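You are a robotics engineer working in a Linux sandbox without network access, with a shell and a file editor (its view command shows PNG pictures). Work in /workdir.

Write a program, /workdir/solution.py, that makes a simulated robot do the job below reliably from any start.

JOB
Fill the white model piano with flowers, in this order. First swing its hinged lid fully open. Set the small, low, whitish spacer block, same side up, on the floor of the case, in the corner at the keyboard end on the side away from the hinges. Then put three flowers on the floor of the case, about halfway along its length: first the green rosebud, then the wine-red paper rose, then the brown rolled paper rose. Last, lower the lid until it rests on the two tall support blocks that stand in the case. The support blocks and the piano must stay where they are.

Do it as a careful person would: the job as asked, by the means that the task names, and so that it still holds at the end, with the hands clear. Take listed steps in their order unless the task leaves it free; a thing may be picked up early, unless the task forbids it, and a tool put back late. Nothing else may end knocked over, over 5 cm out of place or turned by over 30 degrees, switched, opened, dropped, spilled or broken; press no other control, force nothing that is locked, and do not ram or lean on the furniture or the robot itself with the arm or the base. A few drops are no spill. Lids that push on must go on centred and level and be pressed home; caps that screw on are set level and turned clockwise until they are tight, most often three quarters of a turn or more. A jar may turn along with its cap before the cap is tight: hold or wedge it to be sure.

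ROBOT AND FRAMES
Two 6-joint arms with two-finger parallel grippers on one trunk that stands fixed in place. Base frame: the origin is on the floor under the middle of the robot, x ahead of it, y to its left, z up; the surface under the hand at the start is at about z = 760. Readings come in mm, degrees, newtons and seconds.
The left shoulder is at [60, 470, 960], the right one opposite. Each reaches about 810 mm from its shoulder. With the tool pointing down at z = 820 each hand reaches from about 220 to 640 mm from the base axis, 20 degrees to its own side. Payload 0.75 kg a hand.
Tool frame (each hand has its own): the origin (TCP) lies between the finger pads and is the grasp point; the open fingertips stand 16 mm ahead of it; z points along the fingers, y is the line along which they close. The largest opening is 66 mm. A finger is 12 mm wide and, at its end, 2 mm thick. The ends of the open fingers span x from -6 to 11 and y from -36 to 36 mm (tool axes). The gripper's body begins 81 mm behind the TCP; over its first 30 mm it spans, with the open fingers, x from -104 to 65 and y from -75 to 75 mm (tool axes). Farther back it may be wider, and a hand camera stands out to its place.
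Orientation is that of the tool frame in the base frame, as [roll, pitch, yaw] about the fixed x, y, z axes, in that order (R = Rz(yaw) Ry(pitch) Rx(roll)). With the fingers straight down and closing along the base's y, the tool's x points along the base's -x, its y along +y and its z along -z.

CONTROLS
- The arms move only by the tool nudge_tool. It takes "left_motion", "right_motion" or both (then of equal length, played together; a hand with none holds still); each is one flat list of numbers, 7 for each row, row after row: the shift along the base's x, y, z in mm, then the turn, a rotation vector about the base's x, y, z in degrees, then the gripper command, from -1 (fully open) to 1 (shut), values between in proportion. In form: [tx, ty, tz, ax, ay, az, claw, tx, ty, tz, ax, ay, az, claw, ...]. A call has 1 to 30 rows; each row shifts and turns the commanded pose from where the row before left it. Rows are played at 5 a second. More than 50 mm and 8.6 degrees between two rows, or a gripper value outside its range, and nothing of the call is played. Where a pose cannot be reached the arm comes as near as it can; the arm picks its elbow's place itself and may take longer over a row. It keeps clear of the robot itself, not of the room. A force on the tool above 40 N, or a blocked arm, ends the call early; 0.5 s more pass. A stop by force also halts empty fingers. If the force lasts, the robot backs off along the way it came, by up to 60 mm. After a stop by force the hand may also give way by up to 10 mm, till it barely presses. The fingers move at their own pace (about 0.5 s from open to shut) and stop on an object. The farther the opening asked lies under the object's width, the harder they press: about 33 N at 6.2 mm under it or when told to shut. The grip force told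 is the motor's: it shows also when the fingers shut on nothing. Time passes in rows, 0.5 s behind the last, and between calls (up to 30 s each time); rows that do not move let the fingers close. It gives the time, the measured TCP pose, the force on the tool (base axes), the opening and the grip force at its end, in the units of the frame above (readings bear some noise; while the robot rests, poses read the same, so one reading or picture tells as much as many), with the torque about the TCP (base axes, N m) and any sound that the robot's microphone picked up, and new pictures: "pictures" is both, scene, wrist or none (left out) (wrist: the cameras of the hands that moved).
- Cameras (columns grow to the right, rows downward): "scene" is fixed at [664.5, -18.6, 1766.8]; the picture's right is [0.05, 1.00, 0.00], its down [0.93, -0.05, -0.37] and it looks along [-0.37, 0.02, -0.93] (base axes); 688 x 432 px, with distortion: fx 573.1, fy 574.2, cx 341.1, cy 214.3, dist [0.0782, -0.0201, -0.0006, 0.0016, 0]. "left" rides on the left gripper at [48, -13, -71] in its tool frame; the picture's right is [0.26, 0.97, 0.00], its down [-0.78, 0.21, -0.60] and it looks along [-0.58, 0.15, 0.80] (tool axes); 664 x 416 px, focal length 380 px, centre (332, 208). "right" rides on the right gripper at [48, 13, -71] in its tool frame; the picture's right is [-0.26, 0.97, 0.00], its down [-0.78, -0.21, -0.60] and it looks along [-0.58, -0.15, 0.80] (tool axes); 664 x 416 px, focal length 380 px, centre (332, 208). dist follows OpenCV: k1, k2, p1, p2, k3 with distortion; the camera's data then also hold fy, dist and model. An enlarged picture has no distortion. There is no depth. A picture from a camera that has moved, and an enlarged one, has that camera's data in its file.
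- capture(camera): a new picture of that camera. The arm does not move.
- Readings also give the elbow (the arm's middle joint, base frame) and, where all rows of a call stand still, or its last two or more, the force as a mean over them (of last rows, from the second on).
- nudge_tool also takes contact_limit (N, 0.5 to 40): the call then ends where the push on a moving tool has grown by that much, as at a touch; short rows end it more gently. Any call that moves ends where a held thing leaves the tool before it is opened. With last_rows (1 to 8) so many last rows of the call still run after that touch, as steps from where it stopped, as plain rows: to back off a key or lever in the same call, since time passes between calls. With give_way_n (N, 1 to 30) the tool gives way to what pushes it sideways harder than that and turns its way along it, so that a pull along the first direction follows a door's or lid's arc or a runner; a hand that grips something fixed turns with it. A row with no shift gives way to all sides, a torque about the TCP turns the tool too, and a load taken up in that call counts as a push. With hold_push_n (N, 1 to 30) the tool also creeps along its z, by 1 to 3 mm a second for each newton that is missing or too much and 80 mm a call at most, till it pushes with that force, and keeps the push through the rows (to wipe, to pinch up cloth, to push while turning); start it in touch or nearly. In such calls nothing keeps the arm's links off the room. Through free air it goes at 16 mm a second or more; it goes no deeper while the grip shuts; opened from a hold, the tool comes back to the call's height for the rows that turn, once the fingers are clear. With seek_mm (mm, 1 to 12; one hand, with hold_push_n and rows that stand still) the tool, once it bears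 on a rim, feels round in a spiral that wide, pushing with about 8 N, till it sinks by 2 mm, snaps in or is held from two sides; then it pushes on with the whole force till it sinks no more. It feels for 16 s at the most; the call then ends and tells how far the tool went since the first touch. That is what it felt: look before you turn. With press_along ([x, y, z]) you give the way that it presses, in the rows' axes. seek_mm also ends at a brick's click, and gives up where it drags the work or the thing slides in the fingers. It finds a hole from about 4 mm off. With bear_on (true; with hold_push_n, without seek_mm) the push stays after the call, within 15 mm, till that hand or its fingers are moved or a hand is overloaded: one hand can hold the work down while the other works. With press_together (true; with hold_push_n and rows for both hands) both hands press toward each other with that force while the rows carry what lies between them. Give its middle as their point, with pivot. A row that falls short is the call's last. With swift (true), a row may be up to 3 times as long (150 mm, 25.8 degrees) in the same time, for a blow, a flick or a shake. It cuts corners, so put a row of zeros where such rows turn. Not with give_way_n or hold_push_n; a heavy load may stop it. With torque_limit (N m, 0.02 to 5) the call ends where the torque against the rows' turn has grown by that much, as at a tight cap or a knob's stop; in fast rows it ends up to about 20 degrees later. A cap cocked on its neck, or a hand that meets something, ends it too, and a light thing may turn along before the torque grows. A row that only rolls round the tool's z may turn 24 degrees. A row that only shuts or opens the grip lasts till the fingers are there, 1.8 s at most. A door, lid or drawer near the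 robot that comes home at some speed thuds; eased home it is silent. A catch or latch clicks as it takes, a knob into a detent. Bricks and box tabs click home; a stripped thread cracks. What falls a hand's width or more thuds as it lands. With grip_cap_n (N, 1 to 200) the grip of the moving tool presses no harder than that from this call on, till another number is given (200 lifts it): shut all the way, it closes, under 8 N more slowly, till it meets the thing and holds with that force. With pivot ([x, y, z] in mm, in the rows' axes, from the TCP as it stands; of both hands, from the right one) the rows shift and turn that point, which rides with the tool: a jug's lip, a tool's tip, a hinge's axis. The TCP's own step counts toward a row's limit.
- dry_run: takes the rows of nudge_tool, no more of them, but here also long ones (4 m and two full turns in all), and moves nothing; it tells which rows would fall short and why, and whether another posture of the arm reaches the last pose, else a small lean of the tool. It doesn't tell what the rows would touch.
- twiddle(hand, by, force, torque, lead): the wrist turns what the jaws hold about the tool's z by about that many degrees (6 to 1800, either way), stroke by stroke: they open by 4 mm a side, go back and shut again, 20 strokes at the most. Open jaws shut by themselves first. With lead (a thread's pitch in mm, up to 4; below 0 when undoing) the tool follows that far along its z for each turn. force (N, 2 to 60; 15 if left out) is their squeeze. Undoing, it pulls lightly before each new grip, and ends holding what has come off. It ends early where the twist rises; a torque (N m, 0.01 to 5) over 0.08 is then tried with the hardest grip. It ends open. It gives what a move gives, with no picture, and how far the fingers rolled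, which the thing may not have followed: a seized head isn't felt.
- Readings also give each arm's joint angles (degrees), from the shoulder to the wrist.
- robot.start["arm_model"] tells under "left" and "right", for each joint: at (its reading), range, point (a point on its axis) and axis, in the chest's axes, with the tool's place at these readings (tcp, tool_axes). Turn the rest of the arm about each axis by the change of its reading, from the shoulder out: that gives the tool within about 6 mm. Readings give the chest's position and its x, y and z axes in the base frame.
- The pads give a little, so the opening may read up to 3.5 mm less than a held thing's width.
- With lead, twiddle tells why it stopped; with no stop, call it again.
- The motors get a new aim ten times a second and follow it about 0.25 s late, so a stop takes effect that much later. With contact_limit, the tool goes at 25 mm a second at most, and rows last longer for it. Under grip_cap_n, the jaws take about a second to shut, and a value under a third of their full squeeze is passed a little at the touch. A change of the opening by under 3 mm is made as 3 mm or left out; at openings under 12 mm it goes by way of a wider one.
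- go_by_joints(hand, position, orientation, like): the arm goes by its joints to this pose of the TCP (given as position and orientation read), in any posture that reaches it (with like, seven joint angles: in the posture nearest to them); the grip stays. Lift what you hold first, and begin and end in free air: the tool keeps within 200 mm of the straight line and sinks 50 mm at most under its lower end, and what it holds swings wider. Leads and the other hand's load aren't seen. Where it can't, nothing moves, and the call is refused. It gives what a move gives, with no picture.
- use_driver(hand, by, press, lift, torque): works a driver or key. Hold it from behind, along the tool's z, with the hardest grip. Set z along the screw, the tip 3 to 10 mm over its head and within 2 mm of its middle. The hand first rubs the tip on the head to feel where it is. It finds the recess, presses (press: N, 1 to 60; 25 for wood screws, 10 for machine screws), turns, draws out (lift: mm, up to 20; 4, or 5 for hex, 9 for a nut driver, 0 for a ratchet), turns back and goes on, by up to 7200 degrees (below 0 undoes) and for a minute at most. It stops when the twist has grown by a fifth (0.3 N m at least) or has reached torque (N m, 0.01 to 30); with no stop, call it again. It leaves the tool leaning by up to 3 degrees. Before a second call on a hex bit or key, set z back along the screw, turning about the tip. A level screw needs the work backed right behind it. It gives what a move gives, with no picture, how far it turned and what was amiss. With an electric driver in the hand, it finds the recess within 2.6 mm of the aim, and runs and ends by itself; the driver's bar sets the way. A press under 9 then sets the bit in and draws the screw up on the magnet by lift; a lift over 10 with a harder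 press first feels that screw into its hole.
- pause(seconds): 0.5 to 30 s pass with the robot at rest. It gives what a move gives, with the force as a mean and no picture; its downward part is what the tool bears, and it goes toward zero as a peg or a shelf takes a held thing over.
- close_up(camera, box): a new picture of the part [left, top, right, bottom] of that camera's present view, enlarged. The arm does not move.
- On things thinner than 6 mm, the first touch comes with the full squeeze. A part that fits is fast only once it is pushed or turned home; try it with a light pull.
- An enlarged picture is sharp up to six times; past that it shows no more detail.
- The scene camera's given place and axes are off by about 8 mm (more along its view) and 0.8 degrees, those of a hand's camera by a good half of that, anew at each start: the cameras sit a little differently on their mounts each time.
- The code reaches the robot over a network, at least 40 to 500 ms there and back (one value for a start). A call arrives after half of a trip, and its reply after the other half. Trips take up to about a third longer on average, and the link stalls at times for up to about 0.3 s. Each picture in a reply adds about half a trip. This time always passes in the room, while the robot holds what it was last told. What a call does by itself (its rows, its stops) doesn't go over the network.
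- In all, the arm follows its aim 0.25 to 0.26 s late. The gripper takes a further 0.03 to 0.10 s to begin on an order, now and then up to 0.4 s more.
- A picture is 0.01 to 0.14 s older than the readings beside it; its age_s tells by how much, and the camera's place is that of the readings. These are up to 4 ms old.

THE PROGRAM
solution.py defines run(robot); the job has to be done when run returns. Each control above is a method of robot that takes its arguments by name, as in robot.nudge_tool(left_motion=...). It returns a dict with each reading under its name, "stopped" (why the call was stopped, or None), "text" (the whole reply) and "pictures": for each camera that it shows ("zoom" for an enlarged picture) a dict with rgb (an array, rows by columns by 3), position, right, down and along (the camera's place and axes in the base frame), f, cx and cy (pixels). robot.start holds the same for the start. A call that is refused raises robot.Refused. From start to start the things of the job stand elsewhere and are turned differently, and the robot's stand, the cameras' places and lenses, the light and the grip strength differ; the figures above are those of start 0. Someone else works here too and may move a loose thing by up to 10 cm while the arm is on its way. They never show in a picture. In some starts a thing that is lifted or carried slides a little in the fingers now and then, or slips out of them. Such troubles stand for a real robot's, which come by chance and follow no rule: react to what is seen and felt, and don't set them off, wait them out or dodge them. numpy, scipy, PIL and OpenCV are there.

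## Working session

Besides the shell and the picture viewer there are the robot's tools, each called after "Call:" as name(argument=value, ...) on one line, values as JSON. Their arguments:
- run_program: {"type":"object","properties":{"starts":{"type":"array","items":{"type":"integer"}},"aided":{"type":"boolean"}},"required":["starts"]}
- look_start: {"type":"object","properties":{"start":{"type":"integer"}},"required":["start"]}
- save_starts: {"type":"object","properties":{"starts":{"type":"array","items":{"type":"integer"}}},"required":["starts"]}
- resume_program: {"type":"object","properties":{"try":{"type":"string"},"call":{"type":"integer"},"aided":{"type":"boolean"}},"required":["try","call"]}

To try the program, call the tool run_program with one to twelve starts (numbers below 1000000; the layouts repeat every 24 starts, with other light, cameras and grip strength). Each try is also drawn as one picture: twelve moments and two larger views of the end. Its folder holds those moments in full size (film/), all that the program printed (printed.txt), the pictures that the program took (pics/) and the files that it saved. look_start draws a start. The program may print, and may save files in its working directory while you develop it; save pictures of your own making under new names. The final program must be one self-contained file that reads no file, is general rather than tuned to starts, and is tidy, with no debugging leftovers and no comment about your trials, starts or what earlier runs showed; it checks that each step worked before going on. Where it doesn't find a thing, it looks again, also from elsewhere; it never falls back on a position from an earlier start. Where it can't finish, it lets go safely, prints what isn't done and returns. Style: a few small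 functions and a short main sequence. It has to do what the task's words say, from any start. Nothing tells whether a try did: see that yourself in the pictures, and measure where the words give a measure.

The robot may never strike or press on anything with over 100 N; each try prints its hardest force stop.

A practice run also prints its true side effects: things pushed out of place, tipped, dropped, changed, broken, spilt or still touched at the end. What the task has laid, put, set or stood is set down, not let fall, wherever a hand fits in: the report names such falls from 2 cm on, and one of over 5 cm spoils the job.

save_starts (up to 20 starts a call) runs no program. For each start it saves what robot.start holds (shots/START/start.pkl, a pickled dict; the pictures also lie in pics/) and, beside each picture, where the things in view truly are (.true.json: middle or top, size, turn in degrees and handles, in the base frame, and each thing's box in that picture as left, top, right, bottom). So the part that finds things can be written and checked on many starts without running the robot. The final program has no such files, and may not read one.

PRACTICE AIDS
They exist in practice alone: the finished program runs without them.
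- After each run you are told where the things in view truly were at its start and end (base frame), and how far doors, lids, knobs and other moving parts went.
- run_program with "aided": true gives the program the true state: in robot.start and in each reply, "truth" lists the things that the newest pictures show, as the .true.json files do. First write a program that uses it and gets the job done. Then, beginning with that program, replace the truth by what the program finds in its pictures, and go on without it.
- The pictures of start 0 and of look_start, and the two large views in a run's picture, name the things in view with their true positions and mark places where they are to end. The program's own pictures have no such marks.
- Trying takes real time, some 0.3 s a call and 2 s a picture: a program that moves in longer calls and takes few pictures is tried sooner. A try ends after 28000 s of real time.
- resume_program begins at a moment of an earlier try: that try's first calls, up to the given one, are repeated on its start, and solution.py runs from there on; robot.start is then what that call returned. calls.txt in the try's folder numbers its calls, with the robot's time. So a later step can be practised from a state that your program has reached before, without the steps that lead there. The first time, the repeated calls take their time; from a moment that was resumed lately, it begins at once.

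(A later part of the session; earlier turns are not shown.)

Call:
run_program(starts=[236,237,238,239,240,241,242,243,244,245,246,247])

```text
start 236: the program ran to its end; ended at 534 s after 238 calls; force stops 0; side effects: none; picture: runs/058_start236/film.png
truly, at the start (base frame, mm): piano lid middle [499.0, -68.0, 873.0], turned to 11.9 degrees (shut 12.0, open 96.0); low spacer block middle [438.0, -226.0, 768.0], turned -135.0 degrees; piano case front corner top [415.0, -68.0, 835.0], turned -135.0 degrees; green rosebud middle [325.0, -88.0, 773.0], turned 95.0 degrees; piano case top [513.0, -57.0, 835.0], turned -135.0 degrees; wine-red paper rose middle [413.0, -173.0, 774.0], turned -144.0 degrees; rolled paper rose middle [600.0, 207.0, 768.0], turned 67.0 degrees; tall support block middle [445.0, -38.0, 853.0], turned -135.0 degrees; tall support block middle [530.0, -124.0, 853.0], turned -135.0 degrees; model piano middle [488.0, -78.0, 808.0], turned -135.0 degrees; sanding block middle [530.0, -361.0, 775.0], turned -45.0 degrees
truly, at the end (base frame, mm): piano lid middle [499.0, -68.0, 873.0], turned to 11.9 degrees (shut 12.0, open 96.0); green rosebud middle [498.0, -29.0, 848.0], turned 85.0 degrees; piano case top [513.0, -57.0, 835.0], turned -135.0 degrees; rolled paper rose middle [487.0, -72.0, 843.0], turned -162.0 degrees; piece of cream muslin middle [449.0, -721.0, 860.0], its own corners [[473.0, -599.0, 861.0], [329.0, -734.0, 861.0], [422.0, -838.0, 861.0], [566.0, -703.0, 861.0]], 100% lying open; sanding block middle [530.0, -361.0, 775.0], turned -45.0 degrees; sponge middle [647.0, -484.0, 776.0]
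truly, parts that move: piano lid turns from 12 (shut) to 96 (open) degrees: 11.9 at the start, 11.9 to 96 on the way, 11.9 at the end

start 237: the program ran to its end; ended at 582 s after 306 calls; force stops 0; side effects: none; picture: runs/058_start237/film.png
truly, at the start (base frame, mm): piano lid middle [499.0, -68.0, 873.0], turned to 11.9 degrees (shut 12.0, open 96.0); low spacer block middle [453.0, -216.0, 768.0], turned 130.0 degrees; green rosebud middle [335.0, -20.0, 773.0], turned -78.0 degrees; piano case top [513.0, -57.0, 835.0], turned -135.0 degrees; wine-red paper rose middle [323.0, -94.0, 774.0], turned 42.0 degrees; rolled paper rose middle [572.0, 156.0, 768.0], turned 175.0 degrees; tall support block middle [530.0, -124.0, 853.0], turned -135.0 degrees; model piano middle [488.0, -78.0, 808.0], turned -135.0 degrees; sanding block middle [530.0, -361.0, 775.0], turned -45.0 degrees
truly, at the end (base frame, mm): piano lid middle [499.0, -68.0, 873.0], turned to 11.9 degrees (shut 12.0, open 96.0); green rosebud middle [505.0, -35.0, 848.0], turned 47.0 degrees; piano case top [513.0, -57.0, 835.0], turned -135.0 degrees; rolled paper rose middle [485.0, -69.0, 843.0], turned -40.0 degrees; piece of cream muslin middle [449.0, -721.0, 860.0], its own corners [[473.0, -599.0, 861.0], [329.0, -734.0, 861.0], [422.0, -838.0, 861.0], [566.0, -703.0, 861.0]], 100% lying open; sanding block middle [530.0, -361.0, 775.0], turned -45.0 degrees; sponge middle [647.0, -484.0, 776.0]
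truly, parts that move: piano lid turns from 12 (shut) to 96 (open) degrees: 11.9 at the start, 11.9 to 96 on the way, 11.9 at the end

start 238: the program ran to its end; ended at 552 s after 243 calls; force stops 0; side effects: none; picture: runs/058_start238/film.png
truly, at the start (base frame, mm): piano lid middle [534.0, -104.0, 873.0], turned to 11.9 degrees (shut 12.0, open 96.0); low spacer block middle [489.0, -243.0, 768.0], turned -24.0 degrees; piano case front corner top [450.0, -103.0, 835.0], turned -135.0 degrees; green rosebud middle [384.0, -35.0, 773.0], turned -68.0 degrees; piano case top [549.0, -92.0, 835.0], turned -135.0 degrees; wine-red paper rose middle [325.0, -105.0, 774.0], turned -162.0 degrees; rolled paper rose middle [579.0, 124.0, 768.0], turned -105.0 degrees; tall support block middle [566.0, -159.0, 853.0], turned -135.0 degrees; model piano middle [523.0, -113.0, 808.0], turned -135.0 degrees
truly, at the end (base frame, mm): piano lid middle [534.0, -104.0, 873.0], turned to 11.9 degrees (shut 12.0, open 96.0); piano case top [549.0, -92.0, 835.0], turned -135.0 degrees; wine-red paper rose middle [560.0, -108.0, 849.0], turned -17.0 degrees; rolled paper rose middle [521.0, -107.0, 843.0], turned -116.0 degrees; sanding block middle [566.0, -396.0, 775.0], turned -45.0 degrees; piece of cream muslin middle [484.0, -757.0, 860.0], its own corners [[508.0, -635.0, 861.0], [364.0, -769.0, 861.0], [457.0, -873.0, 861.0], [601.0, -738.0, 861.0]], 100% lying open; tall support block middle [566.0, -159.0, 853.0], turned -135.0 degrees
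truly, parts that move: piano lid turns from 12 (shut) to 96 (open) degrees: 11.9 at the start, 11.9 to 96 on the way, 11.9 at the end

start 239: the program ran to its end; ended at 439 s after 247 calls; force stops 0; side effects: none; picture: runs/058_start239/film.png
truly, at the start (base frame, mm): piano lid middle [499.0, -68.0, 873.0], turned to 11.9 degrees (shut 12.0, open 96.0); low spacer block middle [431.0, -219.0, 768.0], turned 24.0 degrees; piano case front corner top [415.0, -68.0, 835.0], turned -135.0 degrees; green rosebud middle [309.0, -49.0, 773.0], turned 128.0 degrees; piano case top [513.0, -57.0, 835.0], turned -135.0 degrees; wine-red paper rose middle [403.0, -150.0, 774.0], turned 66.0 degrees; rolled paper rose middle [636.0, 134.0, 768.0], turned 105.0 degrees; tall support block middle [530.0, -124.0, 853.0], turned -135.0 degrees; model piano middle [488.0, -78.0, 808.0], turned -135.0 degrees; sanding block middle [530.0, -361.0, 775.0], turned -45.0 degrees
truly, at the end (base frame, mm): piano lid middle [499.0, -68.0, 873.0], turned to 11.9 degrees (shut 12.0, open 96.0); piano case top [513.0, -57.0, 835.0], turned -135.0 degrees; wine-red paper rose middle [525.0, -74.0, 849.0], turned 150.0 degrees; rolled paper rose middle [481.0, -67.0, 843.0], turned 155.0 degrees; piece of cream muslin middle [449.0, -721.0, 860.0], its own corners [[473.0, -599.0, 861.0], [329.0, -734.0, 861.0], [422.0, -838.0, 861.0], [566.0, -703.0, 861.0]], 100% lying open; sanding block middle [530.0, -361.0, 775.0], turned -45.0 degrees; sponge middle [647.0, -484.0, 776.0]; tall support block middle [530.0, -124.0, 853.0], turned -135.0 degrees
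truly, parts that move: piano lid turns from 12 (shut) to 96 (open) degrees: 11.9 at the start, 11.9 to 96 on the way, 11.9 at the end

start 240: the program ran to its end; ended at 488 s after 245 calls; force stops 0; side effects: none; picture: runs/058_start240/film.png
truly, at the start (base frame, mm): piano lid middle [499.0, -68.0, 873.0], turned to 11.9 degrees (shut 12.0, open 96.0); low spacer block middle [465.0, -206.0, 768.0], turned 151.0 degrees; piano case front corner top [415.0, -68.0, 835.0], turned -135.0 degrees; green rosebud middle [376.0, -119.0, 773.0], turned -112.0 degrees; piano case top [513.0, -57.0, 835.0], turned -135.0 degrees; wine-red paper rose middle [416.0, -177.0, 774.0], turned -46.0 degrees; rolled paper rose middle [556.0, 184.0, 768.0], turned 31.0 degrees; tall support block middle [445.0, -38.0, 853.0], turned -135.0 degrees; tall support block middle [530.0, -124.0, 853.0], turned -135.0 degrees; model piano middle [488.0, -78.0, 808.0], turned -135.0 degrees
truly, at the end (base frame, mm): piano lid middle [499.0, -68.0, 873.0], turned to 11.9 degrees (shut 12.0, open 96.0); piano case top [513.0, -57.0, 835.0], turned -135.0 degrees; rolled paper rose middle [486.0, -73.0, 843.0], turned 176.0 degrees; sanding block middle [530.0, -361.0, 775.0], turned -45.0 degrees; piece of cream muslin middle [449.0, -721.0, 860.0], its own corners [[473.0, -599.0, 861.0], [329.0, -734.0, 861.0], [422.0, -838.0, 861.0], [566.0, -703.0, 861.0]], 100% lying open; sponge middle [647.0, -484.0, 776.0]
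truly, parts that move: piano lid turns from 12 (shut) to 96 (open) degrees: 11.9 at the start, 11.9 to 96 on the way, 11.9 at the end

start 241: the program ran to its end; ended at 431 s after 204 calls; force stops 0; side effects: none; picture: runs/058_start241/film.png
truly, at the start (base frame, mm): piano lid middle [534.0, -104.0, 873.0], turned to 11.9 degrees (shut 12.0, open 96.0); low spacer block middle [432.0, -233.0, 768.0], turned 16.0 degrees; piano case front corner top [450.0, -103.0, 835.0], turned -135.0 degrees; green rosebud middle [351.0, -114.0, 773.0], turned -149.0 degrees; piano case top [549.0, -92.0, 835.0], turned -135.0 degrees; wine-red paper rose middle [394.0, -192.0, 774.0], turned -26.0 degrees; rolled paper rose middle [556.0, 18.0, 768.0], turned -3.0 degrees; tall support block middle [480.0, -73.0, 853.0], turned -135.0 degrees; tall support block middle [566.0, -159.0, 853.0], turned -135.0 degrees; model piano middle [523.0, -113.0, 808.0], turned -135.0 degrees; sanding block middle [566.0, -396.0, 775.0], turned -45.0 degrees
truly, at the end (base frame, mm): piano lid middle [534.0, -104.0, 873.0], turned to 11.9 degrees (shut 12.0, open 96.0); green rosebud middle [535.0, -76.0, 848.0], turned -176.0 degrees; piano case top [548.0, -92.0, 835.0], turned -135.0 degrees; rolled paper rose middle [518.0, -104.0, 843.0], turned 105.0 degrees; sanding block middle [566.0, -396.0, 775.0], turned -45.0 degrees; piece of cream muslin middle [484.0, -757.0, 860.0], its own corners [[508.0, -635.0, 861.0], [364.0, -769.0, 861.0], [457.0, -873.0, 861.0], [601.0, -738.0, 861.0]], 100% lying open
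truly, parts that move: piano lid turns from 12 (shut) to 96 (open) degrees: 11.9 at the start, 11.9 to 96 on the way, 11.9 at the end

start 242: the program ran to its end; ended at 827 s after 371 calls; force stops 0; side effects: none; picture: runs/058_start242/film.png
truly, at the start (base frame, mm): piano lid middle [534.0, -33.0, 873.0], turned to 11.9 degrees (shut 12.0, open 96.0); low spacer block middle [458.0, -163.0, 768.0], turned 74.0 degrees; green rosebud middle [346.0, -49.0, 773.0], turned -7.0 degrees; piano case top [549.0, -22.0, 835.0], turned -135.0 degrees; wine-red paper rose middle [396.0, -106.0, 774.0], turned -152.0 degrees; rolled paper rose middle [576.0, 148.0, 768.0], turned -128.0 degrees; tall support block middle [480.0, -3.0, 853.0], turned -135.0 degrees; tall support block middle [566.0, -88.0, 853.0], turned -135.0 degrees; model piano middle [523.0, -42.0, 808.0], turned -135.0 degrees
truly, at the end (base frame, mm): piano lid middle [534.0, -33.0, 873.0], turned to 11.9 degrees (shut 12.0, open 96.0); green rosebud middle [536.0, -1.0, 848.0], turned 111.0 degrees; piano case top [549.0, -21.0, 835.0], turned -135.0 degrees; rolled paper rose middle [516.0, -38.0, 843.0], turned -41.0 degrees; piece of cream muslin middle [484.0, -686.0, 860.0], its own corners [[508.0, -564.0, 861.0], [364.0, -699.0, 861.0], [457.0, -802.0, 861.0], [601.0, -668.0, 861.0]], 100% lying open; sanding block middle [566.0, -325.0, 775.0], turned -45.0 degrees
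truly, parts that move: piano lid turns from 12 (shut) to 96 (open) degrees: 11.9 at the start, 11.9 to 96 on the way, 11.9 at the end
Trouble: the right arm was stopped: stopped in row 5 (right hand): the held thing left the tool; the commanded pose is now the measured one
Trouble: the green rosebud is not in the right hand
Trouble: the rolled paper rose is not in its place
Trouble: the rolled paper rose is not in its place

start 243: the program ran to its end; ended at 781 s after 304 calls; force stops 0; side effects: none; picture: runs/058_start243/film.png
truly, at the start (base frame, mm): piano lid middle [499.0, -68.0, 873.0], turned to 11.9 degrees (shut 12.0, open 96.0); low spacer block middle [448.0, -224.0, 768.0], turned 167.0 degrees; piano case front corner top [415.0, -68.0, 835.0], turned -135.0 degrees; green rosebud middle [288.0, -83.0, 773.0], turned 94.0 degrees; piano case top [513.0, -57.0, 835.0], turned -135.0 degrees; wine-red paper rose middle [344.0, -129.0, 774.0], turned -21.0 degrees; rolled paper rose middle [551.0, 86.0, 768.0], turned 123.0 degrees; tall support block middle [530.0, -124.0, 853.0], turned -135.0 degrees; model piano middle [488.0, -78.0, 808.0], turned -135.0 degrees; sanding block middle [530.0, -361.0, 775.0], turned -45.0 degrees
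truly, at the end (base frame, mm): piano lid middle [552.0, -18.0, 923.0], turned to 96.0 degrees (shut 12.0, open 96.0); low spacer block middle [419.0, -54.0, 843.0], turned -50.0 degrees; piano case front corner top [412.0, -56.0, 835.0], turned -141.0 degrees; green rosebud middle [502.0, -34.0, 848.0], turned 65.0 degrees; piano case top [511.0, -55.0, 835.0], turned -141.0 degrees; wine-red paper rose middle [523.0, -70.0, 849.0], turned -15.0 degrees; rolled paper rose middle [486.0, -63.0, 843.0], turned -116.0 degrees; piece of cream muslin middle [449.0, -721.0, 860.0], its own corners [[473.0, -599.0, 861.0], [329.0, -734.0, 861.0], [422.0, -838.0, 861.0], [566.0, -703.0, 861.0]], 100% lying open; sanding block middle [530.0, -361.0, 775.0], turned -45.0 degrees; tall support block middle [519.0, -122.0, 853.0], turned -141.0 degrees; sponge middle [647.0, -484.0, 776.0]
truly, parts that move: piano lid turns from 12 (shut) to 96 (open) degrees: 11.9 at the start, 11.9 to 96 on the way, 96 at the end
Trouble: the lid stands at 57 degrees, not at 12
Trouble: the lid stands at 57 degrees, not at 12
Trouble: the lid stands at 57 degrees, not at 12
Trouble: the lid stands at 57 degrees, not at 12
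Trouble: the lid stands at 57 degrees, not at 12
Trouble: the lid stands at 57 degrees, not at 12
Trouble: the lid stands at 57 degrees, not at 12
Trouble: the lid stands at 57 degrees, not at 12
Not done: lower the lid

start 244: the program ran to its end; ended at 466 s after 230 calls; force stops 0; side effects: none; picture: runs/058_start244/film.png
truly, at the start (base frame, mm): piano lid middle [499.0, -68.0, 873.0], turned to 11.9 degrees (shut 12.0, open 96.0); low spacer block middle [452.0, -214.0, 768.0], turned -113.0 degrees; piano case front corner top [415.0, -68.0, 835.0], turned -135.0 degrees; green rosebud middle [337.0, -132.0, 773.0], turned 62.0 degrees; piano case top [513.0, -57.0, 835.0], turned -135.0 degrees; wine-red paper rose middle [417.0, -167.0, 774.0], turned 135.0 degrees; rolled paper rose middle [591.0, 191.0, 768.0], turned -53.0 degrees; tall support block middle [445.0, -38.0, 853.0], turned -135.0 degrees; tall support block middle [530.0, -124.0, 853.0], turned -135.0 degrees; model piano middle [488.0, -78.0, 808.0], turned -135.0 degrees; sanding block middle [530.0, -361.0, 775.0], turned -45.0 degrees
truly, at the end (base frame, mm): piano lid middle [499.0, -68.0, 873.0], turned to 11.9 degrees (shut 12.0, open 96.0); piano case top [513.0, -57.0, 835.0], turned -135.0 degrees; rolled paper rose middle [486.0, -75.0, 843.0], turned 83.0 degrees; piece of cream muslin middle [449.0, -721.0, 860.0], its own corners [[473.0, -599.0, 861.0], [329.0, -734.0, 861.0], [422.0, -838.0, 861.0], [566.0, -703.0, 861.0]], 100% lying open; sanding block middle [530.0, -361.0, 775.0], turned -45.0 degrees; sponge middle [647.0, -484.0, 776.0]
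truly, parts that move: piano lid turns from 12 (shut) to 96 (open) degrees: 11.9 at the start, 11.9 to 96 on the way, 11.9 at the end

start 245: the program ran to its end; ended at 436 s after 202 calls; force stops 0; side effects: none; picture: runs/058_start245/film.png
truly, at the start (base frame, mm): piano lid middle [534.0, -33.0, 873.0], turned to 11.9 degrees (shut 12.0, open 96.0); low spacer block middle [485.0, -165.0, 768.0], turned 101.0 degrees; piano case front corner top [450.0, -32.0, 835.0], turned -135.0 degrees; green rosebud middle [368.0, -47.0, 773.0], turned 15.0 degrees; piano case top [549.0, -21.0, 835.0], turned -135.0 degrees; wine-red paper rose middle [441.0, -124.0, 774.0], turned 103.0 degrees; rolled paper rose middle [578.0, 168.0, 768.0], turned 41.0 degrees; tall support block middle [480.0, -2.0, 853.0], turned -135.0 degrees; model piano middle [523.0, -42.0, 808.0], turned -135.0 degrees; tall support block middle [566.0, -88.0, 853.0], turned -135.0 degrees
truly, at the end (base frame, mm): piano lid middle [534.0, -33.0, 873.0], turned to 11.9 degrees (shut 12.0, open 96.0); green rosebud middle [540.0, 1.0, 848.0], turned 59.0 degrees; piano case top [549.0, -21.0, 835.0], turned -135.0 degrees; rolled paper rose middle [523.0, -37.0, 843.0], turned 153.0 degrees; piece of cream muslin middle [484.0, -686.0, 860.0], its own corners [[509.0, -564.0, 861.0], [364.0, -699.0, 861.0], [457.0, -802.0, 861.0], [601.0, -667.0, 861.0]], 100% lying open; sanding block middle [566.0, -325.0, 775.0], turned -45.0 degrees
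truly, parts that move: piano lid turns from 12 (shut) to 96 (open) degrees: 11.9 at the start, 11.9 to 96 on the way, 11.9 at the end

start 246: the program ran to its end; ended at 1024 s after 515 calls; force stops 0; side effects: piano tipped; support tipped; support tipped; spacer block tipped; support on the floor; support on the floor; picture: runs/058_start246/film.png
truly, at the start (base frame, mm): piano lid middle [499.0, -68.0, 873.0], turned to 11.9 degrees (shut 12.0, open 96.0); low spacer block middle [451.0, -214.0, 768.0], turned -98.0 degrees; green rosebud middle [308.0, -98.0, 773.0], turned 13.0 degrees; piano case top [513.0, -57.0, 835.0], turned -135.0 degrees; wine-red paper rose middle [393.0, -181.0, 774.0], turned -1.0 degrees; rolled paper rose middle [410.0, 82.0, 768.0], turned 98.0 degrees; tall support block middle [445.0, -38.0, 853.0], turned -135.0 degrees; tall support block middle [530.0, -124.0, 853.0], turned -135.0 degrees; model piano middle [488.0, -78.0, 808.0], turned -135.0 degrees; sanding block middle [530.0, -361.0, 775.0], turned -45.0 degrees
truly, at the end (base frame, mm): piano lid middle [446.0, -9.0, 863.0], turned to 82.1 degrees (shut 12.0, open 96.0); low spacer block middle [376.0, 23.0, 768.0], turned -119.0 degrees; piano case front corner top [554.0, -115.0, 817.0], turned -84.0 degrees; piece of cream muslin middle [449.0, -721.0, 860.0], its own corners [[473.0, -599.0, 861.0], [329.0, -734.0, 861.0], [422.0, -838.0, 861.0], [566.0, -703.0, 861.0]], 100% lying open; sanding block middle [530.0, -361.0, 775.0], turned -45.0 degrees; sponge middle [647.0, -484.0, 776.0]
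truly, parts that move: piano lid turns from 12 (shut) to 96 (open) degrees: 11.9 at the start, 11.9 to 96 on the way, 82.1 at the end
Trouble: the rolled paper rose is not where it was
Trouble: the rolled paper rose was not found
Trouble: the rolled paper rose was not found
Trouble: the rolled paper rose was not found
Trouble: the rolled paper rose was not found
Trouble: the rolled paper rose was not found
Trouble: the rolled paper rose was not found
Trouble: the rolled paper rose was not found
Not done: set the rolled paper rose in the case; see that all lie in their places; lower the lid

start 247: the program ran to its end; ended at 485 s after 231 calls; force stops 0; side effects: none; picture: runs/058_start247/film.png
truly, at the start (base frame, mm): piano lid middle [499.0, -68.0, 873.0], turned to 11.9 degrees (shut 12.0, open 96.0); low spacer block middle [412.0, -200.0, 768.0], turned 109.0 degrees; piano case front corner top [415.0, -68.0, 835.0], turned -135.0 degrees; green rosebud middle [288.0, -69.0, 773.0], turned -156.0 degrees; piano case top [513.0, -57.0, 835.0], turned -135.0 degrees; wine-red paper rose middle [368.0, -162.0, 774.0], turned 10.0 degrees; rolled paper rose middle [524.0, 97.0, 768.0], turned 65.0 degrees; tall support block middle [445.0, -38.0, 853.0], turned -135.0 degrees; tall support block middle [530.0, -124.0, 853.0], turned -135.0 degrees; model piano middle [488.0, -78.0, 808.0], turned -135.0 degrees; sanding block middle [530.0, -361.0, 775.0], turned -45.0 degrees
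truly, at the end (base frame, mm): piano lid middle [499.0, -68.0, 873.0], turned to 11.9 degrees (shut 12.0, open 96.0); green rosebud middle [505.0, -36.0, 848.0], turned -174.0 degrees; piano case top [513.0, -57.0, 835.0], turned -135.0 degrees; rolled paper rose middle [488.0, -71.0, 843.0], turned -150.0 degrees; sanding block middle [530.0, -361.0, 775.0], turned -45.0 degrees; piece of cream muslin middle [449.0, -721.0, 860.0], its own corners [[473.0, -599.0, 861.0], [329.0, -734.0, 861.0], [422.0, -838.0, 861.0], [566.0, -703.0, 861.0]], 100% lying open; sponge middle [647.0, -484.0, 776.0]
truly, parts that move: piano lid turns from 12 (shut) to 96 (open) degrees: 11.9 at the start, 11.9 to 96 on the way, 11.9 at the end
```

```bash
cd /workdir && sed -n 420,900p solution.py
```

```text
    x, y, crossings = points[..., 0], points[..., 1], 0
    for (x0, y0), (x1, y1) in zip(polygon, np.roll(polygon, -1, 0)):
        if y0 != y1:
            crossings = crossings + (((y0 > y) != (y1 > y)) & (x < x0 + (y - y0) * (x1 - x0) / (y1 - y0)))
    return crossings % 2 == 1


def sheet(polygon):
    """Points on a polygon's face and outline."""
    grid = 8 * square_grid(20).reshape(-1, 2)
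    return np.vstack([grid[inside(polygon, grid)], along_outline(polygon, 4)[0]])


def piano_points(lid_angle):
    """Points on the case, keyboard, support blocks and lid."""
    outer, normals = along_outline(CASE, 3)
    return np.vstack([
        prism(CASE, UNDERSIDE, RIM, 6), prism(KEYBOARD, UNDERSIDE, FLOOR + 10, 6), prism(PLAQUE, 67, 91, 6),
        *[at_height(outer - WALL * normals, z) for z in (RIM, FLOOR + 10)],
        *[at_height(sheet(part), UNDERSIDE) for part in (CASE, KEYBOARD)],
        *[prism(rectangle(middle, *SUPPORT[:2]), FLOOR + 10, FLOOR + SUPPORT[2]) for middle in SUPPORTS],
        *[HINGE + at_height([*sheet(LID), *HINGE_TABS], face) @ lid_axes(lid_angle).T for face in (0, 6)]])


def off_piano(foot):
    """The shift that takes a thing on the table clear of the piano's side."""
    outline, normals = along_outline(FOOTPRINT, 4)
    gaps = np.linalg.norm(outline - foot[:2], axis=1)
    gap = -gaps.min() if inside(FOOTPRINT, foot) else gaps.min()
    return at_height(unit(normals[gaps < gaps.min() + 20].mean(0)), 0) * max(32 - gap, 0) * (foot[2] == 0)


def thing_points(thing):
    length, width, height = thing.kind.size
    if thing.kind is SPACER:
        return prism(rectangle(thing.foot, length, width, thing.yaw), thing.foot[2] + 4, thing.foot[2] + height)
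    angles = np.radians(np.arange(0, 360, 15))
    ring = np.c_[length * np.cos(angles), width * np.sin(angles)] / 2
    shell = np.vstack([at_height(ring * size, height * level) for size, level in ((1, 0.3), (1, 0.7), (0.6, 1))])
    return thing.foot + shell @ about_z(np.radians(thing.yaw)).T


# ---------------------------------------------------------------- seeing things

# The cells of a search, on the table and on the case's floor.
SEARCH_CELLS = np.array([at_height(np.mgrid[-390:271:12, -230:211:12].T, z) for z in (0, FLOOR)])


def in_sight(view, points, lid_angle):
    """Whether the view shows these points, over the table or in the case, past the piano."""
    rays, shown = view.place - points, view.shows(points)

    def at_level(z):
        return points + rays * (z - points[..., 2:]) / rays[..., 2:]

    if points[..., 2].mean() >= FLOOR:
        shown &= inside(CASE, points) & inside(CASE, at_level(RIM))
        for middle in SUPPORTS:
            shown &= ~inside(rectangle(middle, *SUPPORT[:2]), at_level(FLOOR + SUPPORT[2]))
    else:
        for outline, z in ((CASE, RIM), (CASE, FLOOR), (CASE, UNDERSIDE), (KEYBOARD, FLOOR), (KEYBOARD, UNDERSIDE)):
            if view.place[2] > z + 5:
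                shown &= ~inside(outline * 1.03, at_level(z))
    eye, spots = (view.place - HINGE) @ lid_axes(lid_angle), (points - HINGE) @ lid_axes(lid_angle)
    share = spots[..., 2:] / (spots[..., 2:] - eye[2])
    return shown & ~(inside(LID, spots + share * (eye - spots)) & (spots[..., 2] * eye[2] < 0))


def coverage(view, kind, lid_angle, by_hand=True):
    """At which of the search's cells the view would show such a thing whole; by hand, past the fingers."""
    levels = []
    for points in SEARCH_CELLS + 0.7 * kind.size[2] * UP:
        shown = in_sight(view, points, lid_angle)
        if by_hand:
            column, row = np.moveaxis(view.project(points) / view.size, 2, 0)
            shown &= ((row < 0.22) | (abs(column - 0.5) < 0.17)) & (np.linalg.norm(points - view.place, axis=2) < 280)
        levels.append(cv2.erode(shown.astype(np.uint8), None) > 0)
    return np.array(levels)


def tints(rgb, sigma=1.5):
    """Redness, yellowness and lightness."""
    red, green, blue = cv2.split(np.log(blur(rgb.astype(np.float32), sigma) + 8))
    return np.dstack([red - green, green - blue, green])


def square_grid(half):
    return np.mgrid[-half:half + 1, -half:half + 1].T


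def flower_scores(tint, shown, hue):
    """How much each pixel has of the hue, and how like a round patch of it its surroundings are."""
    radii = np.linalg.norm(square_grid(22), axis=2)
    disc, ring = radii <= 12, (radii > 16) & (radii < 22)
    share = shown * np.clip(tint[..., :2] @ hue / (hue @ hue) * 3 - 0.6, 0, 1)
    mean = cv2.filter2D(tint * shown[..., None], -1, disc / disc.sum())
    off_hue = np.arctan2(mean[..., 1], mean[..., 0]) - np.arctan2(hue[1], hue[0])
    roundness = cv2.filter2D(share, -1, disc / disc.sum() - 1.5 * ring / ring.sum())
    return share, roundness * np.exp(-(off_hue / 0.27) ** 4)


def find_flower(view, kind, foot, reach, visible):
    """What is most like the flower within reach of foot: (likeness, Thing)."""
    middle = foot + UP * kind.size[2] / 2
    for span in (reach, 8):
        offsets = square_grid(span + 22)
        facing = Rotation.align_vectors([view.place - middle], [UP])[0].as_matrix()
        grid = middle + offsets @ facing[:, :2].T
        level = view.locate(view.project(grid), middle[2])
        shown = visible(level)
        if shown.sum() < 600:
            return 0.0, None
        tint = tints(view.colours(grid))
        tint -= np.median(tint[shown & (tint[..., 2] > np.percentile(tint[shown, 2], 70) - 0.7)], axis=0)
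        share, score = flower_scores(tint, shown, np.array(kind.hue))
        score *= np.abs(offsets).max(2) <= span
        body = (np.linalg.norm(offsets - offsets.reshape(-1, 2)[score.argmax()], axis=2) < 20) & (share > 0.5)
        if score.max() < 0.15 or body.sum() < 100:
            return 0.0, None
        moments = cv2.moments(cv2.convexHull(level[body][:, :2].astype(np.float32)))
        middle = np.array([moments["m10"] / moments["m00"], moments["m01"] / moments["m00"], middle[2]])
    yaw = np.degrees(np.arctan2(2 * moments["mu11"], moments["mu20"] - moments["mu02"])) / 2
    return score.max(), Thing(kind, at_height(middle, foot[2]), yaw)


def red_at(view, point):
    """Whether the view shows something red at this point."""
    redness = tints(view.rgb) @ (1, -0.7, 0)
    x, y = view.project(point).astype(int)
    return np.percentile(redness[y - 25:y + 25, x - 15:x + 15], 65) - np.median(redness[:120]) > 0.07


def rectangle_scores(light, a, b):
    """How sharp the edges of a rectangle with these half sides are round each pixel, and how smooth it is within."""
    down, across = np.abs(np.gradient(blur(light, 0.8)))
    ends, sides = cv2.blur(across, (1, 2 * b - 5)), cv2.blur(down, (2 * a - 5, 1))
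    edges = np.roll(ends, a, 1) * np.roll(ends, -a, 1) * np.roll(sides, b, 0) * np.roll(sides, -b, 0)
    return np.abs(edges) ** 0.25 / (10 * cv2.blur(across + down, (2 * a - 7, 2 * b - 7)) + 0.1)


def find_block(view, kind, foot, reach, visible):
    """What is most like the block's top within reach of foot: (likeness, Thing)."""
    (length, width, height), yaw = kind.size, 0
    for cell, span, twists in ((1.0, reach, np.r_[0:180:6]), (0.5, 3, np.r_[-6:7:1.5, 84:97:1.5])):
        shown, options = visible(foot + at_height(square_grid(span), height)), []
        if not shown.any():
            return 0.0, None
        offsets = at_height(cell * square_grid(round((1.42 * span + 18) / cell)), height)
        for angle in yaw + twists:
            grid = foot + offsets @ about_z(np.radians(angle)).T
            score = rectangle_scores(lightness(view.colours(grid)), round(length / 2 / cell), round(width / 2 / cell))
            cells = np.clip(np.round(grid - foot).astype(int) + span + 1, 0, 2 * span + 2)
            score *= np.pad(shown, 1)[cells[..., 1], cells[..., 0]]
            options.append((score.max(), grid.reshape(-1, 3)[score.argmax()], angle))
        likeness, top, yaw = max(options, key=lambda option: option[0])
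        foot = at_height(top, foot[2])
    return likeness, Thing(kind, foot, yaw)


def lid_angle_in(view):
    """The angle at which the lid's outline lies best on the edges in the view.
    The case's rim has the same outline, but with the lid up the support blocks show."""
    slopes = np.dstack(np.gradient(blur(lightness(view.rgb), 1.2))[::-1])
    outline, normals = along_outline(LID, 2)
    free, quarter = outline[:, 0] > 40, np.array([[0, 1], [-1, 0]])
    outline, onward = outline[free], (outline + normals @ quarter)[free]

    def fit(angle, face):
        points, nexts = (HINGE + at_height(p, face) @ lid_axes(angle).T for p in (outline, onward))
        shown = view.shows(points)
        pixels = view.project(points[shown])
        across = (view.project(nexts[shown]) - pixels) @ quarter
        columns, rows = np.round(pixels).astype(int).T
        return np.sqrt(np.abs((slopes[rows, columns] * across).sum(1)) / np.linalg.norm(across, axis=1)).sum()

    support = SPACER._replace(size=SUPPORT)
    up = any(find_block(view, support, at_height(middle, FLOOR), 15, view.shows)[0] > 0.38 for middle in SUPPORTS)
    return max(np.arange(55, LID_OPEN + 1.6, 0.25) if up else np.arange(LID_SHUT - 1, 65, 0.25),
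               key=lambda angle: fit(angle, 0) + fit(angle, 3))


# ---------------------------------------------------------------- arms

def forward(q):
    """The hand's pose, seen from the shoulder, at these joint angles."""
    forearm = about_z(q[0]) @ about_y(q[1] + q[2])
    wrist = UPPER_ARM * about_z(q[0]) @ about_y(q[1] + KINK)[:, 2] + FOREARM * forearm[:, 2]
    axes = forearm @ about_z(q[3]) @ about_y(q[4]) @ about_z(q[5])
    return wrist + axes @ TIP_FROM_WRIST, axes


def inverse(place, axes):
    """The joint angles for a pose seen from the shoulder; a straight arm if it is too far."""
    wrist = place - axes @ TIP_FROM_WRIST
    bend = np.arccos(np.clip((wrist @ wrist - UPPER_ARM ** 2 - FOREARM ** 2)
                             / (2 * UPPER_ARM * FOREARM), -1, 1))
    waist = np.arctan2(wrist[1], wrist[0])
    upper = (np.arctan2(np.hypot(*wrist[:2]), wrist[2])
             - np.arctan2(FOREARM * np.sin(bend), UPPER_ARM + FOREARM * np.cos(bend)))
    rest = (about_z(waist) @ about_y(upper + bend)).T @ axes
    return np.array([waist, upper - KINK, bend + KINK, np.arctan2(rest[1, 2], rest[0, 2]),
                     np.arccos(np.clip(rest[2, 2], -1, 1)), np.arctan2(rest[2, 1], -rest[2, 0])])


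def sag(q):
    """How far the arm's weight pulls its joints past their command."""
    forearm = FOREARM * np.sin(q[1] + q[2])
    reach = UPPER_ARM * np.sin(q[1] + KINK) + forearm
    return np.radians([0, 2.7 * reach, 1.5 * forearm, 0, 0, 0]) / 1000


def swing(start, end):
    """A path on which all joints turn evenly."""
    poses = [forward(q) for q in np.linspace(start, end, 9)]
    rows = max(max(np.linalg.norm(b[0] - a[0]) / 35, np.linalg.norm(turn_vector(b[1] @ a[1].T)) / 0.125)
               for a, b in zip(poses, poses[1:]))
    return list(np.linspace(start, end, int(8 * rows) + 2)[1:])


def claw(opening):
    return 1 - 2 * min(opening, WIDEST) / WIDEST


def fingertip_pixels(views):
    """The inner corners of the open fingertips: the fingers alone are dark in every view."""
    grey = np.max([cv2.cvtColor(view.rgb, cv2.COLOR_RGB2GRAY) for view in views], axis=0)
    grey = cv2.resize(blur(grey, 0.7), None, fx=4, fy=4, interpolation=cv2.INTER_CUBIC)
    dark = (grey < 0.55 * np.median(grey[:len(grey) // 3])).astype(np.uint8)
    outlines = cv2.findContours(dark, cv2.RETR_EXTERNAL, cv2.CHAIN_APPROX_NONE)[0]
    fingers = sorted((o[:, 0] for o in sorted(outlines, key=cv2.contourArea)[-2:]),
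                     key=lambda o: o[:, 0].mean())
    corners = [o[np.argmax(o @ (inward, -1))] for o, inward in zip(fingers, (0.8, -0.8))]
    return (np.array(corners) + 0.5) / 4 - 0.5


class Arm:
    """One arm, with a model of how its true pose differs from its readings."""

    # Spread of: joint offsets, the shoulder's shift and turn, the camera's shift and turn.
    DOUBT = np.r_[[0.05] * 6, [12] * 3, [0.008] * 3, [1.0] * 3, [0.008] * 3]

    def __init__(self, robot, side):
        self.robot, self.side = robot, side
        self.shoulder_in_base = np.add(robot.start["chest position"],
                                       robot.start["arm_model"][side]["point"][1])
        self.shoulder, self.axes, self.scene = self.shoulder_in_base, np.eye(3), None
        self.errors, self.sightings = np.zeros(len(self.DOUBT)), []
        self.read(robot.start)
        self.first_joints = self.aim = self.joints
        self.opening, self.load, self.grasps, self.calibrated = WIDEST, None, [], False
        camera, (place, axes) = View(robot.start["pictures"][side]), self.pose()
        self.mount, self.mount_axes = (camera.place - place) @ axes, camera.axes @ axes
        self.rest = inverse(np.array([300, -0.06 * self.shoulder[1], 140]), hand_axes(180))

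    def read(self, reply):
        axes = Rotation.from_euler("xyz", reply[self.side + "_orientation"], degrees=True).as_matrix()
        tip = reply[self.side + "_position"] + axes @ TIP_FROM_TCP
        self.joints = inverse(tip - self.shoulder_in_base, axes)
        self.width = reply[self.side + "_width"]

    def enter(self, scene):
        """From now on, work in the piano's frame."""
        self.shoulder = scene.base_place + scene.base_axes @ self.shoulder_in_base
        self.axes, self.scene = scene.base_axes, scene

    def pose(self, joints=None, errors=None):
        e = self.errors if errors is None else errors
        place, axes = forward((self.joints if joints is None else joints) + e[:6])
        base = self.axes @ turn(e[9:12])
        return self.shoulder + e[6:9] + base @ place, base @ axes

    def solve(self, place, axes, spare=0.0):
        """The joint readings that give this pose, or None if it is out of reach."""
        e = self.errors
        base = self.axes @ turn(e[9:12])
        joints = inverse((place - self.shoulder - e[6:9]) @ base, base.T @ axes) - e[:6]
        return joints if ((JOINT_LOW + spare < joints) & (joints < JOINT_HIGH - spare)).all() else None

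    def reaches(self, *poses):
        return all(self.solve(*pose, spare=0.04 if self.load else 0.07) is not None for pose in poses)

    def clearance(self, points, joints, opening):
        """The least distance from the hand and forearm to the points or the table,
        or to the stand as the robot reckons it from its readings."""
        (place, axes), (read_place, read_axes) = self.pose(joints), forward(joints)
        x, y, back = np.vstack([(points - place) @ axes, (STAND - self.shoulder_in_base - read_place) @ read_axes]).T
        y, back = np.abs(y), -back
        gaps = [np.max([opening / 2 - y, (y - opening / 2 - 2 - np.minimum(0.45 * back, 25)) * 0.91, -back,
                        (x - 5 - 0.3 * back) * 0.95, (-x - 5 - 0.38 * back) * 0.93, back - 90], 0).min()]
        for x0, x1, half, near, far in HAND_BOXES:
            gaps.append(np.max([x0 - x, x - x1, y - half, near - back, back - far], 0).min())
            gaps.append(place[2] + min(x0 * axes[2, 0], x1 * axes[2, 0])
                        - half * abs(axes[2, 1]) - near * axes[2, 2])
        forearm = self.axes @ about_z(joints[0]) @ about_y(joints[1] + joints[2])[:, 2]
        offsets = points - place + axes @ TIP_FROM_WRIST
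        offsets -= np.clip(offsets @ forearm, -FOREARM, 0)[:, None] * forearm
        return min(*gaps, np.linalg.norm(offsets, axis=1).min() - 45)

    def camera(self, joints, errors):
        place, axes = self.pose(joints, errors)
        return (place + axes @ (self.mount + errors[12:15]),
                self.mount_axes @ (axes @ turn(errors[15:18])).T)

    def view_at(self, joints):
        """The hand's first picture, with the pose that its camera has at these joint readings."""
        return View(self.robot.start["pictures"][self.side], *self.camera(joints, self.errors))

    def learn(self, view, joints):
        """Find the view's true pose on the table's map and refit the arm's errors."""
        if not self.scene.table.register(view, (0,) if self.sightings else (0, -4, 4, -8, 8)):
            return False
        self.sightings.append((joints, view.place, view.axes))
        self.refit()
        return True

    def refit(self):
        def misfit(errors):
            parts = [errors / self.DOUBT]
            for age, (q, true_place, true_axes) in enumerate(self.sightings[:-25:-1]):
                place, axes = self.camera(q, errors)
                skew = axes.T @ true_axes
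                twist = (skew - skew.T)[(2, 0, 1), (1, 2, 0)] / 2
                parts.append(np.r_[place - true_place, 300 * twist] * (2.5 if age == 0 else 1.2))
            return np.concatenate(parts)

        self.errors = least_squares(misfit, self.errors, x_scale=self.DOUBT, loss="soft_l1",
                                    f_scale=3, max_nfev=15).x

    def look(self):
        """A picture from the hand's camera, with its true pose."""
        picture = self.grip(self.opening, pictures="wrist")["pictures"][self.side]
        view = View(picture, *self.camera(self.joints, self.errors))
        self.learn(view, self.joints)
        return view

    def find_mount(self, views):
        """Measure where the camera sits from where it shows the open fingertips."""
        rays = at_height(fingertip_pixels(views), 1) @ np.linalg.inv(views[0].lens).T @ self.mount_axes
        across = [np.eye(3) - np.outer(ray, ray) / (ray @ ray) for ray in rays]
        corners = [(5, -self.width / 2, 0), (5, self.width / 2, 0)]
        mount, misfit = np.linalg.lstsq(np.vstack(across), np.concatenate(
            [a @ corner for a, corner in zip(across, corners)]), rcond=None)[:2]
        if misfit.sum() > 2 or np.linalg.norm(mount - self.mount) > 25:
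            return False
        self.mount = mount
        self.refit()
        return True

    def send(self, rows, **options):
        reply = self.robot.nudge_tool(**{self.side + "_motion": np.ravel(rows).tolist()}, **options)
        self.read(reply)
        if reply["stopped"]:
            self.aim = self.joints + sag(self.joints) - sag(self.rest)
        return reply

    def grip(self, *openings, **options):
        """Work the fingers through these openings, the arm at rest."""
        self.opening = openings[-1]
        return self.send([[0] * 6 + [claw(opening)] for opening in openings], **options)

    def squeeze(self):
        return np.mean([self.grip(self.opening)[self.side + "_grasp_force"] for _ in range(8)])

    def pinch(self, width, pose, lift):
        """Tap a frail thing with ever narrower fingers, till they hold it lightly, also after this lift."""
        for opening in np.arange(width, 21, -0.6):
            self.grip(opening + 4, opening + 4, opening, grip_cap_n=200)
            if self.squeeze() > 0.36 and abs(self.width - opening) < 0.8:
                self.slide((pose[0] + lift, pose[1]), step=4)
                if self.squeeze() > 0.25:
                    return
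                self.settle(pose, 1.3)

    def holds(self):
        """Whether the load is between the fingers. A mere touch tells nothing: then it looks."""
        kind = self.load.kind
        if not 0.5 * kind.size[1] < self.width < np.hypot(*kind.size[:2]) + 1:
            return False
        return bool(kind.squeeze) or red_at(self.look(), drawn_back(self.pose(), 8)[0])

    def check_load(self):
        if not self.holds():
            raise Trouble(f"the {self.load.kind.name} is not in the {self.side} hand")

    def let_go(self):
        self.grip(*[self.width + self.load.kind.parting] * 2)
        self.load = None

    def follow(self, path):
        """Go through these joint readings. The command runs ahead of each moving joint
        by its friction, and comes back at the end so that the arm does not creep on."""
        path = np.array([self.joints, *path])
        ways = list(accumulate(np.diff(path, axis=0) / 0.002, lambda a, b: np.clip(a + b, -1, 1), initial=0))
        aims = list(path[1:] + JOINT_SLACK * ways[1:])
        poses = [forward(q - sag(q)) for q in [self.aim, *aims, *aims[-1:] * 3, path[-1]]]
        rows = []
        for (p0, axes0), (p1, axes1) in zip(poses, poses[1:]):
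            row = np.r_[p1 - p0 - (axes1 - axes0) @ TIP_FROM_TCP,
                        np.degrees(turn_vector(axes1 @ axes0.T))]
            parts = int(max(np.linalg.norm(row[:3]) / 49, np.linalg.norm(row[3:]) / 8.5)) + 1
            rows += [np.r_[row / parts, claw(self.opening)]] * parts
        for first in range(0, len(rows), 30):
            stopped = self.send(rows[first:first + 30])["stopped"]
            if stopped:
                raise Trouble(f"the {self.side} arm was stopped: {stopped}")
        short = (path[-1] - self.joints) * (1 - 0.4 * np.abs(ways[-1]))
        self.aim = self.joints + np.clip(short, -JOINT_SLACK - 0.005, JOINT_SLACK + 0.005)

    def slide(self, *poses, step=10.0):
        """Go in straight lines through these poses."""
        path = []
        for (p0, axes0), (p1, axes1) in zip((self.pose(), *poses), poses):
            spin = turn_vector(axes1 @ axes0.T)
            for t in np.linspace(0, 1, int(np.linalg.norm(p1 - p0) / step) + 2)[1:]:
                path.append(self.solve(p0 + t * (p1 - p0), turn(t * spin) @ axes0))
        if any(joints is None for joints in path):
            raise Trouble(f"the {self.side} arm cannot reach its goal")
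        self.follow(path)

    def settle(self, pose, within):
        """Correct the hand's pose: roughly with the whole arm, which moves in jerks, then with the wrist alone."""
        for tries in range(6):
            place, axes = self.pose()
            x, y, depth = off = (pose[0] - place) @ axes
            if tries > 1 and np.linalg.norm(off) > 12:
                raise Trouble(f"the {self.side} hand does not get to its goal")
            if abs(depth) > 2 * within + 0.5 or np.hypot(x, y) > 7:
                self.slide(pose)
            elif np.hypot(x, y) > within:
                swivelled = axes @ turn(np.array([-y, x, 0]) / TIP_FROM_WRIST[2])
                self.slide((place + (swivelled - axes) @ TIP_FROM_WRIST, swivelled))


# ---------------------------------------------------------------- planning

# A way to hold a thing at a foot: the hand's yaw, lean and opening, its pose and the room round it.
Hold = namedtuple("Hold", "foot yaw lean opening pose room")


def best(options):
    """Of (merit, option) pairs, the option with the most merit; None if there is none."""
    return max(options, key=lambda pair: pair[0], default=(0, None))[1]


def raised(pose, height):
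    return pose[0] + height * UP, pose[1]


def drawn_back(pose, distance):
    return pose[0] - distance * pose[1][:, 2], pose[1]


def holding(kind, foot, yaw, lean):
    """The hand's pose when it holds a thing that stands at this foot."""
    axes, middle = hand_axes(yaw, lean), kind.size[2] / 2
    tips = kind.tips + 3 * abs(np.sin(np.radians(lean)))
    return foot + middle * UP + axes[:, 2] * (middle - tips) / -axes[2, 2], axes


def breadth(kind, twist):
    """How wide a thing is between fingers that are turned by twist from across its length."""
    (length, width, _), sine = kind.size, abs(np.sin(np.radians(twist)))
    return width * np.sqrt(1 - sine ** 2) + length * sine if kind is SPACER else width + (length - width) * sine ** 2


def firmness(kind, twist):
    """How well such fingers hold, up to 1: the block best by its faces, the red rose along its stem."""
    return 1 / (1 + (2.5 * np.sin(np.radians(twist * {SPACER: 2, RED: 1}.get(kind, 0)))) ** 4)


def room_beside(points, foot):
    around = points[(points[:, 2] > foot[2]) & (points[:, 2] < foot[2] + RIM)]
    return np.linalg.norm((around - foot)[:, :2], axis=1).min()


def goal_feet(kind, step):
    feet = at_height(np.add(kind.goal, sorted(step * square_grid(1).reshape(-1, 2), key=np.linalg.norm)), FLOOR)
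    return [foot for foot in feet if in_place(Thing(kind, foot, 0))]


def best_grasp(arm, points, thing, lean, straddle, for_case=True):
```

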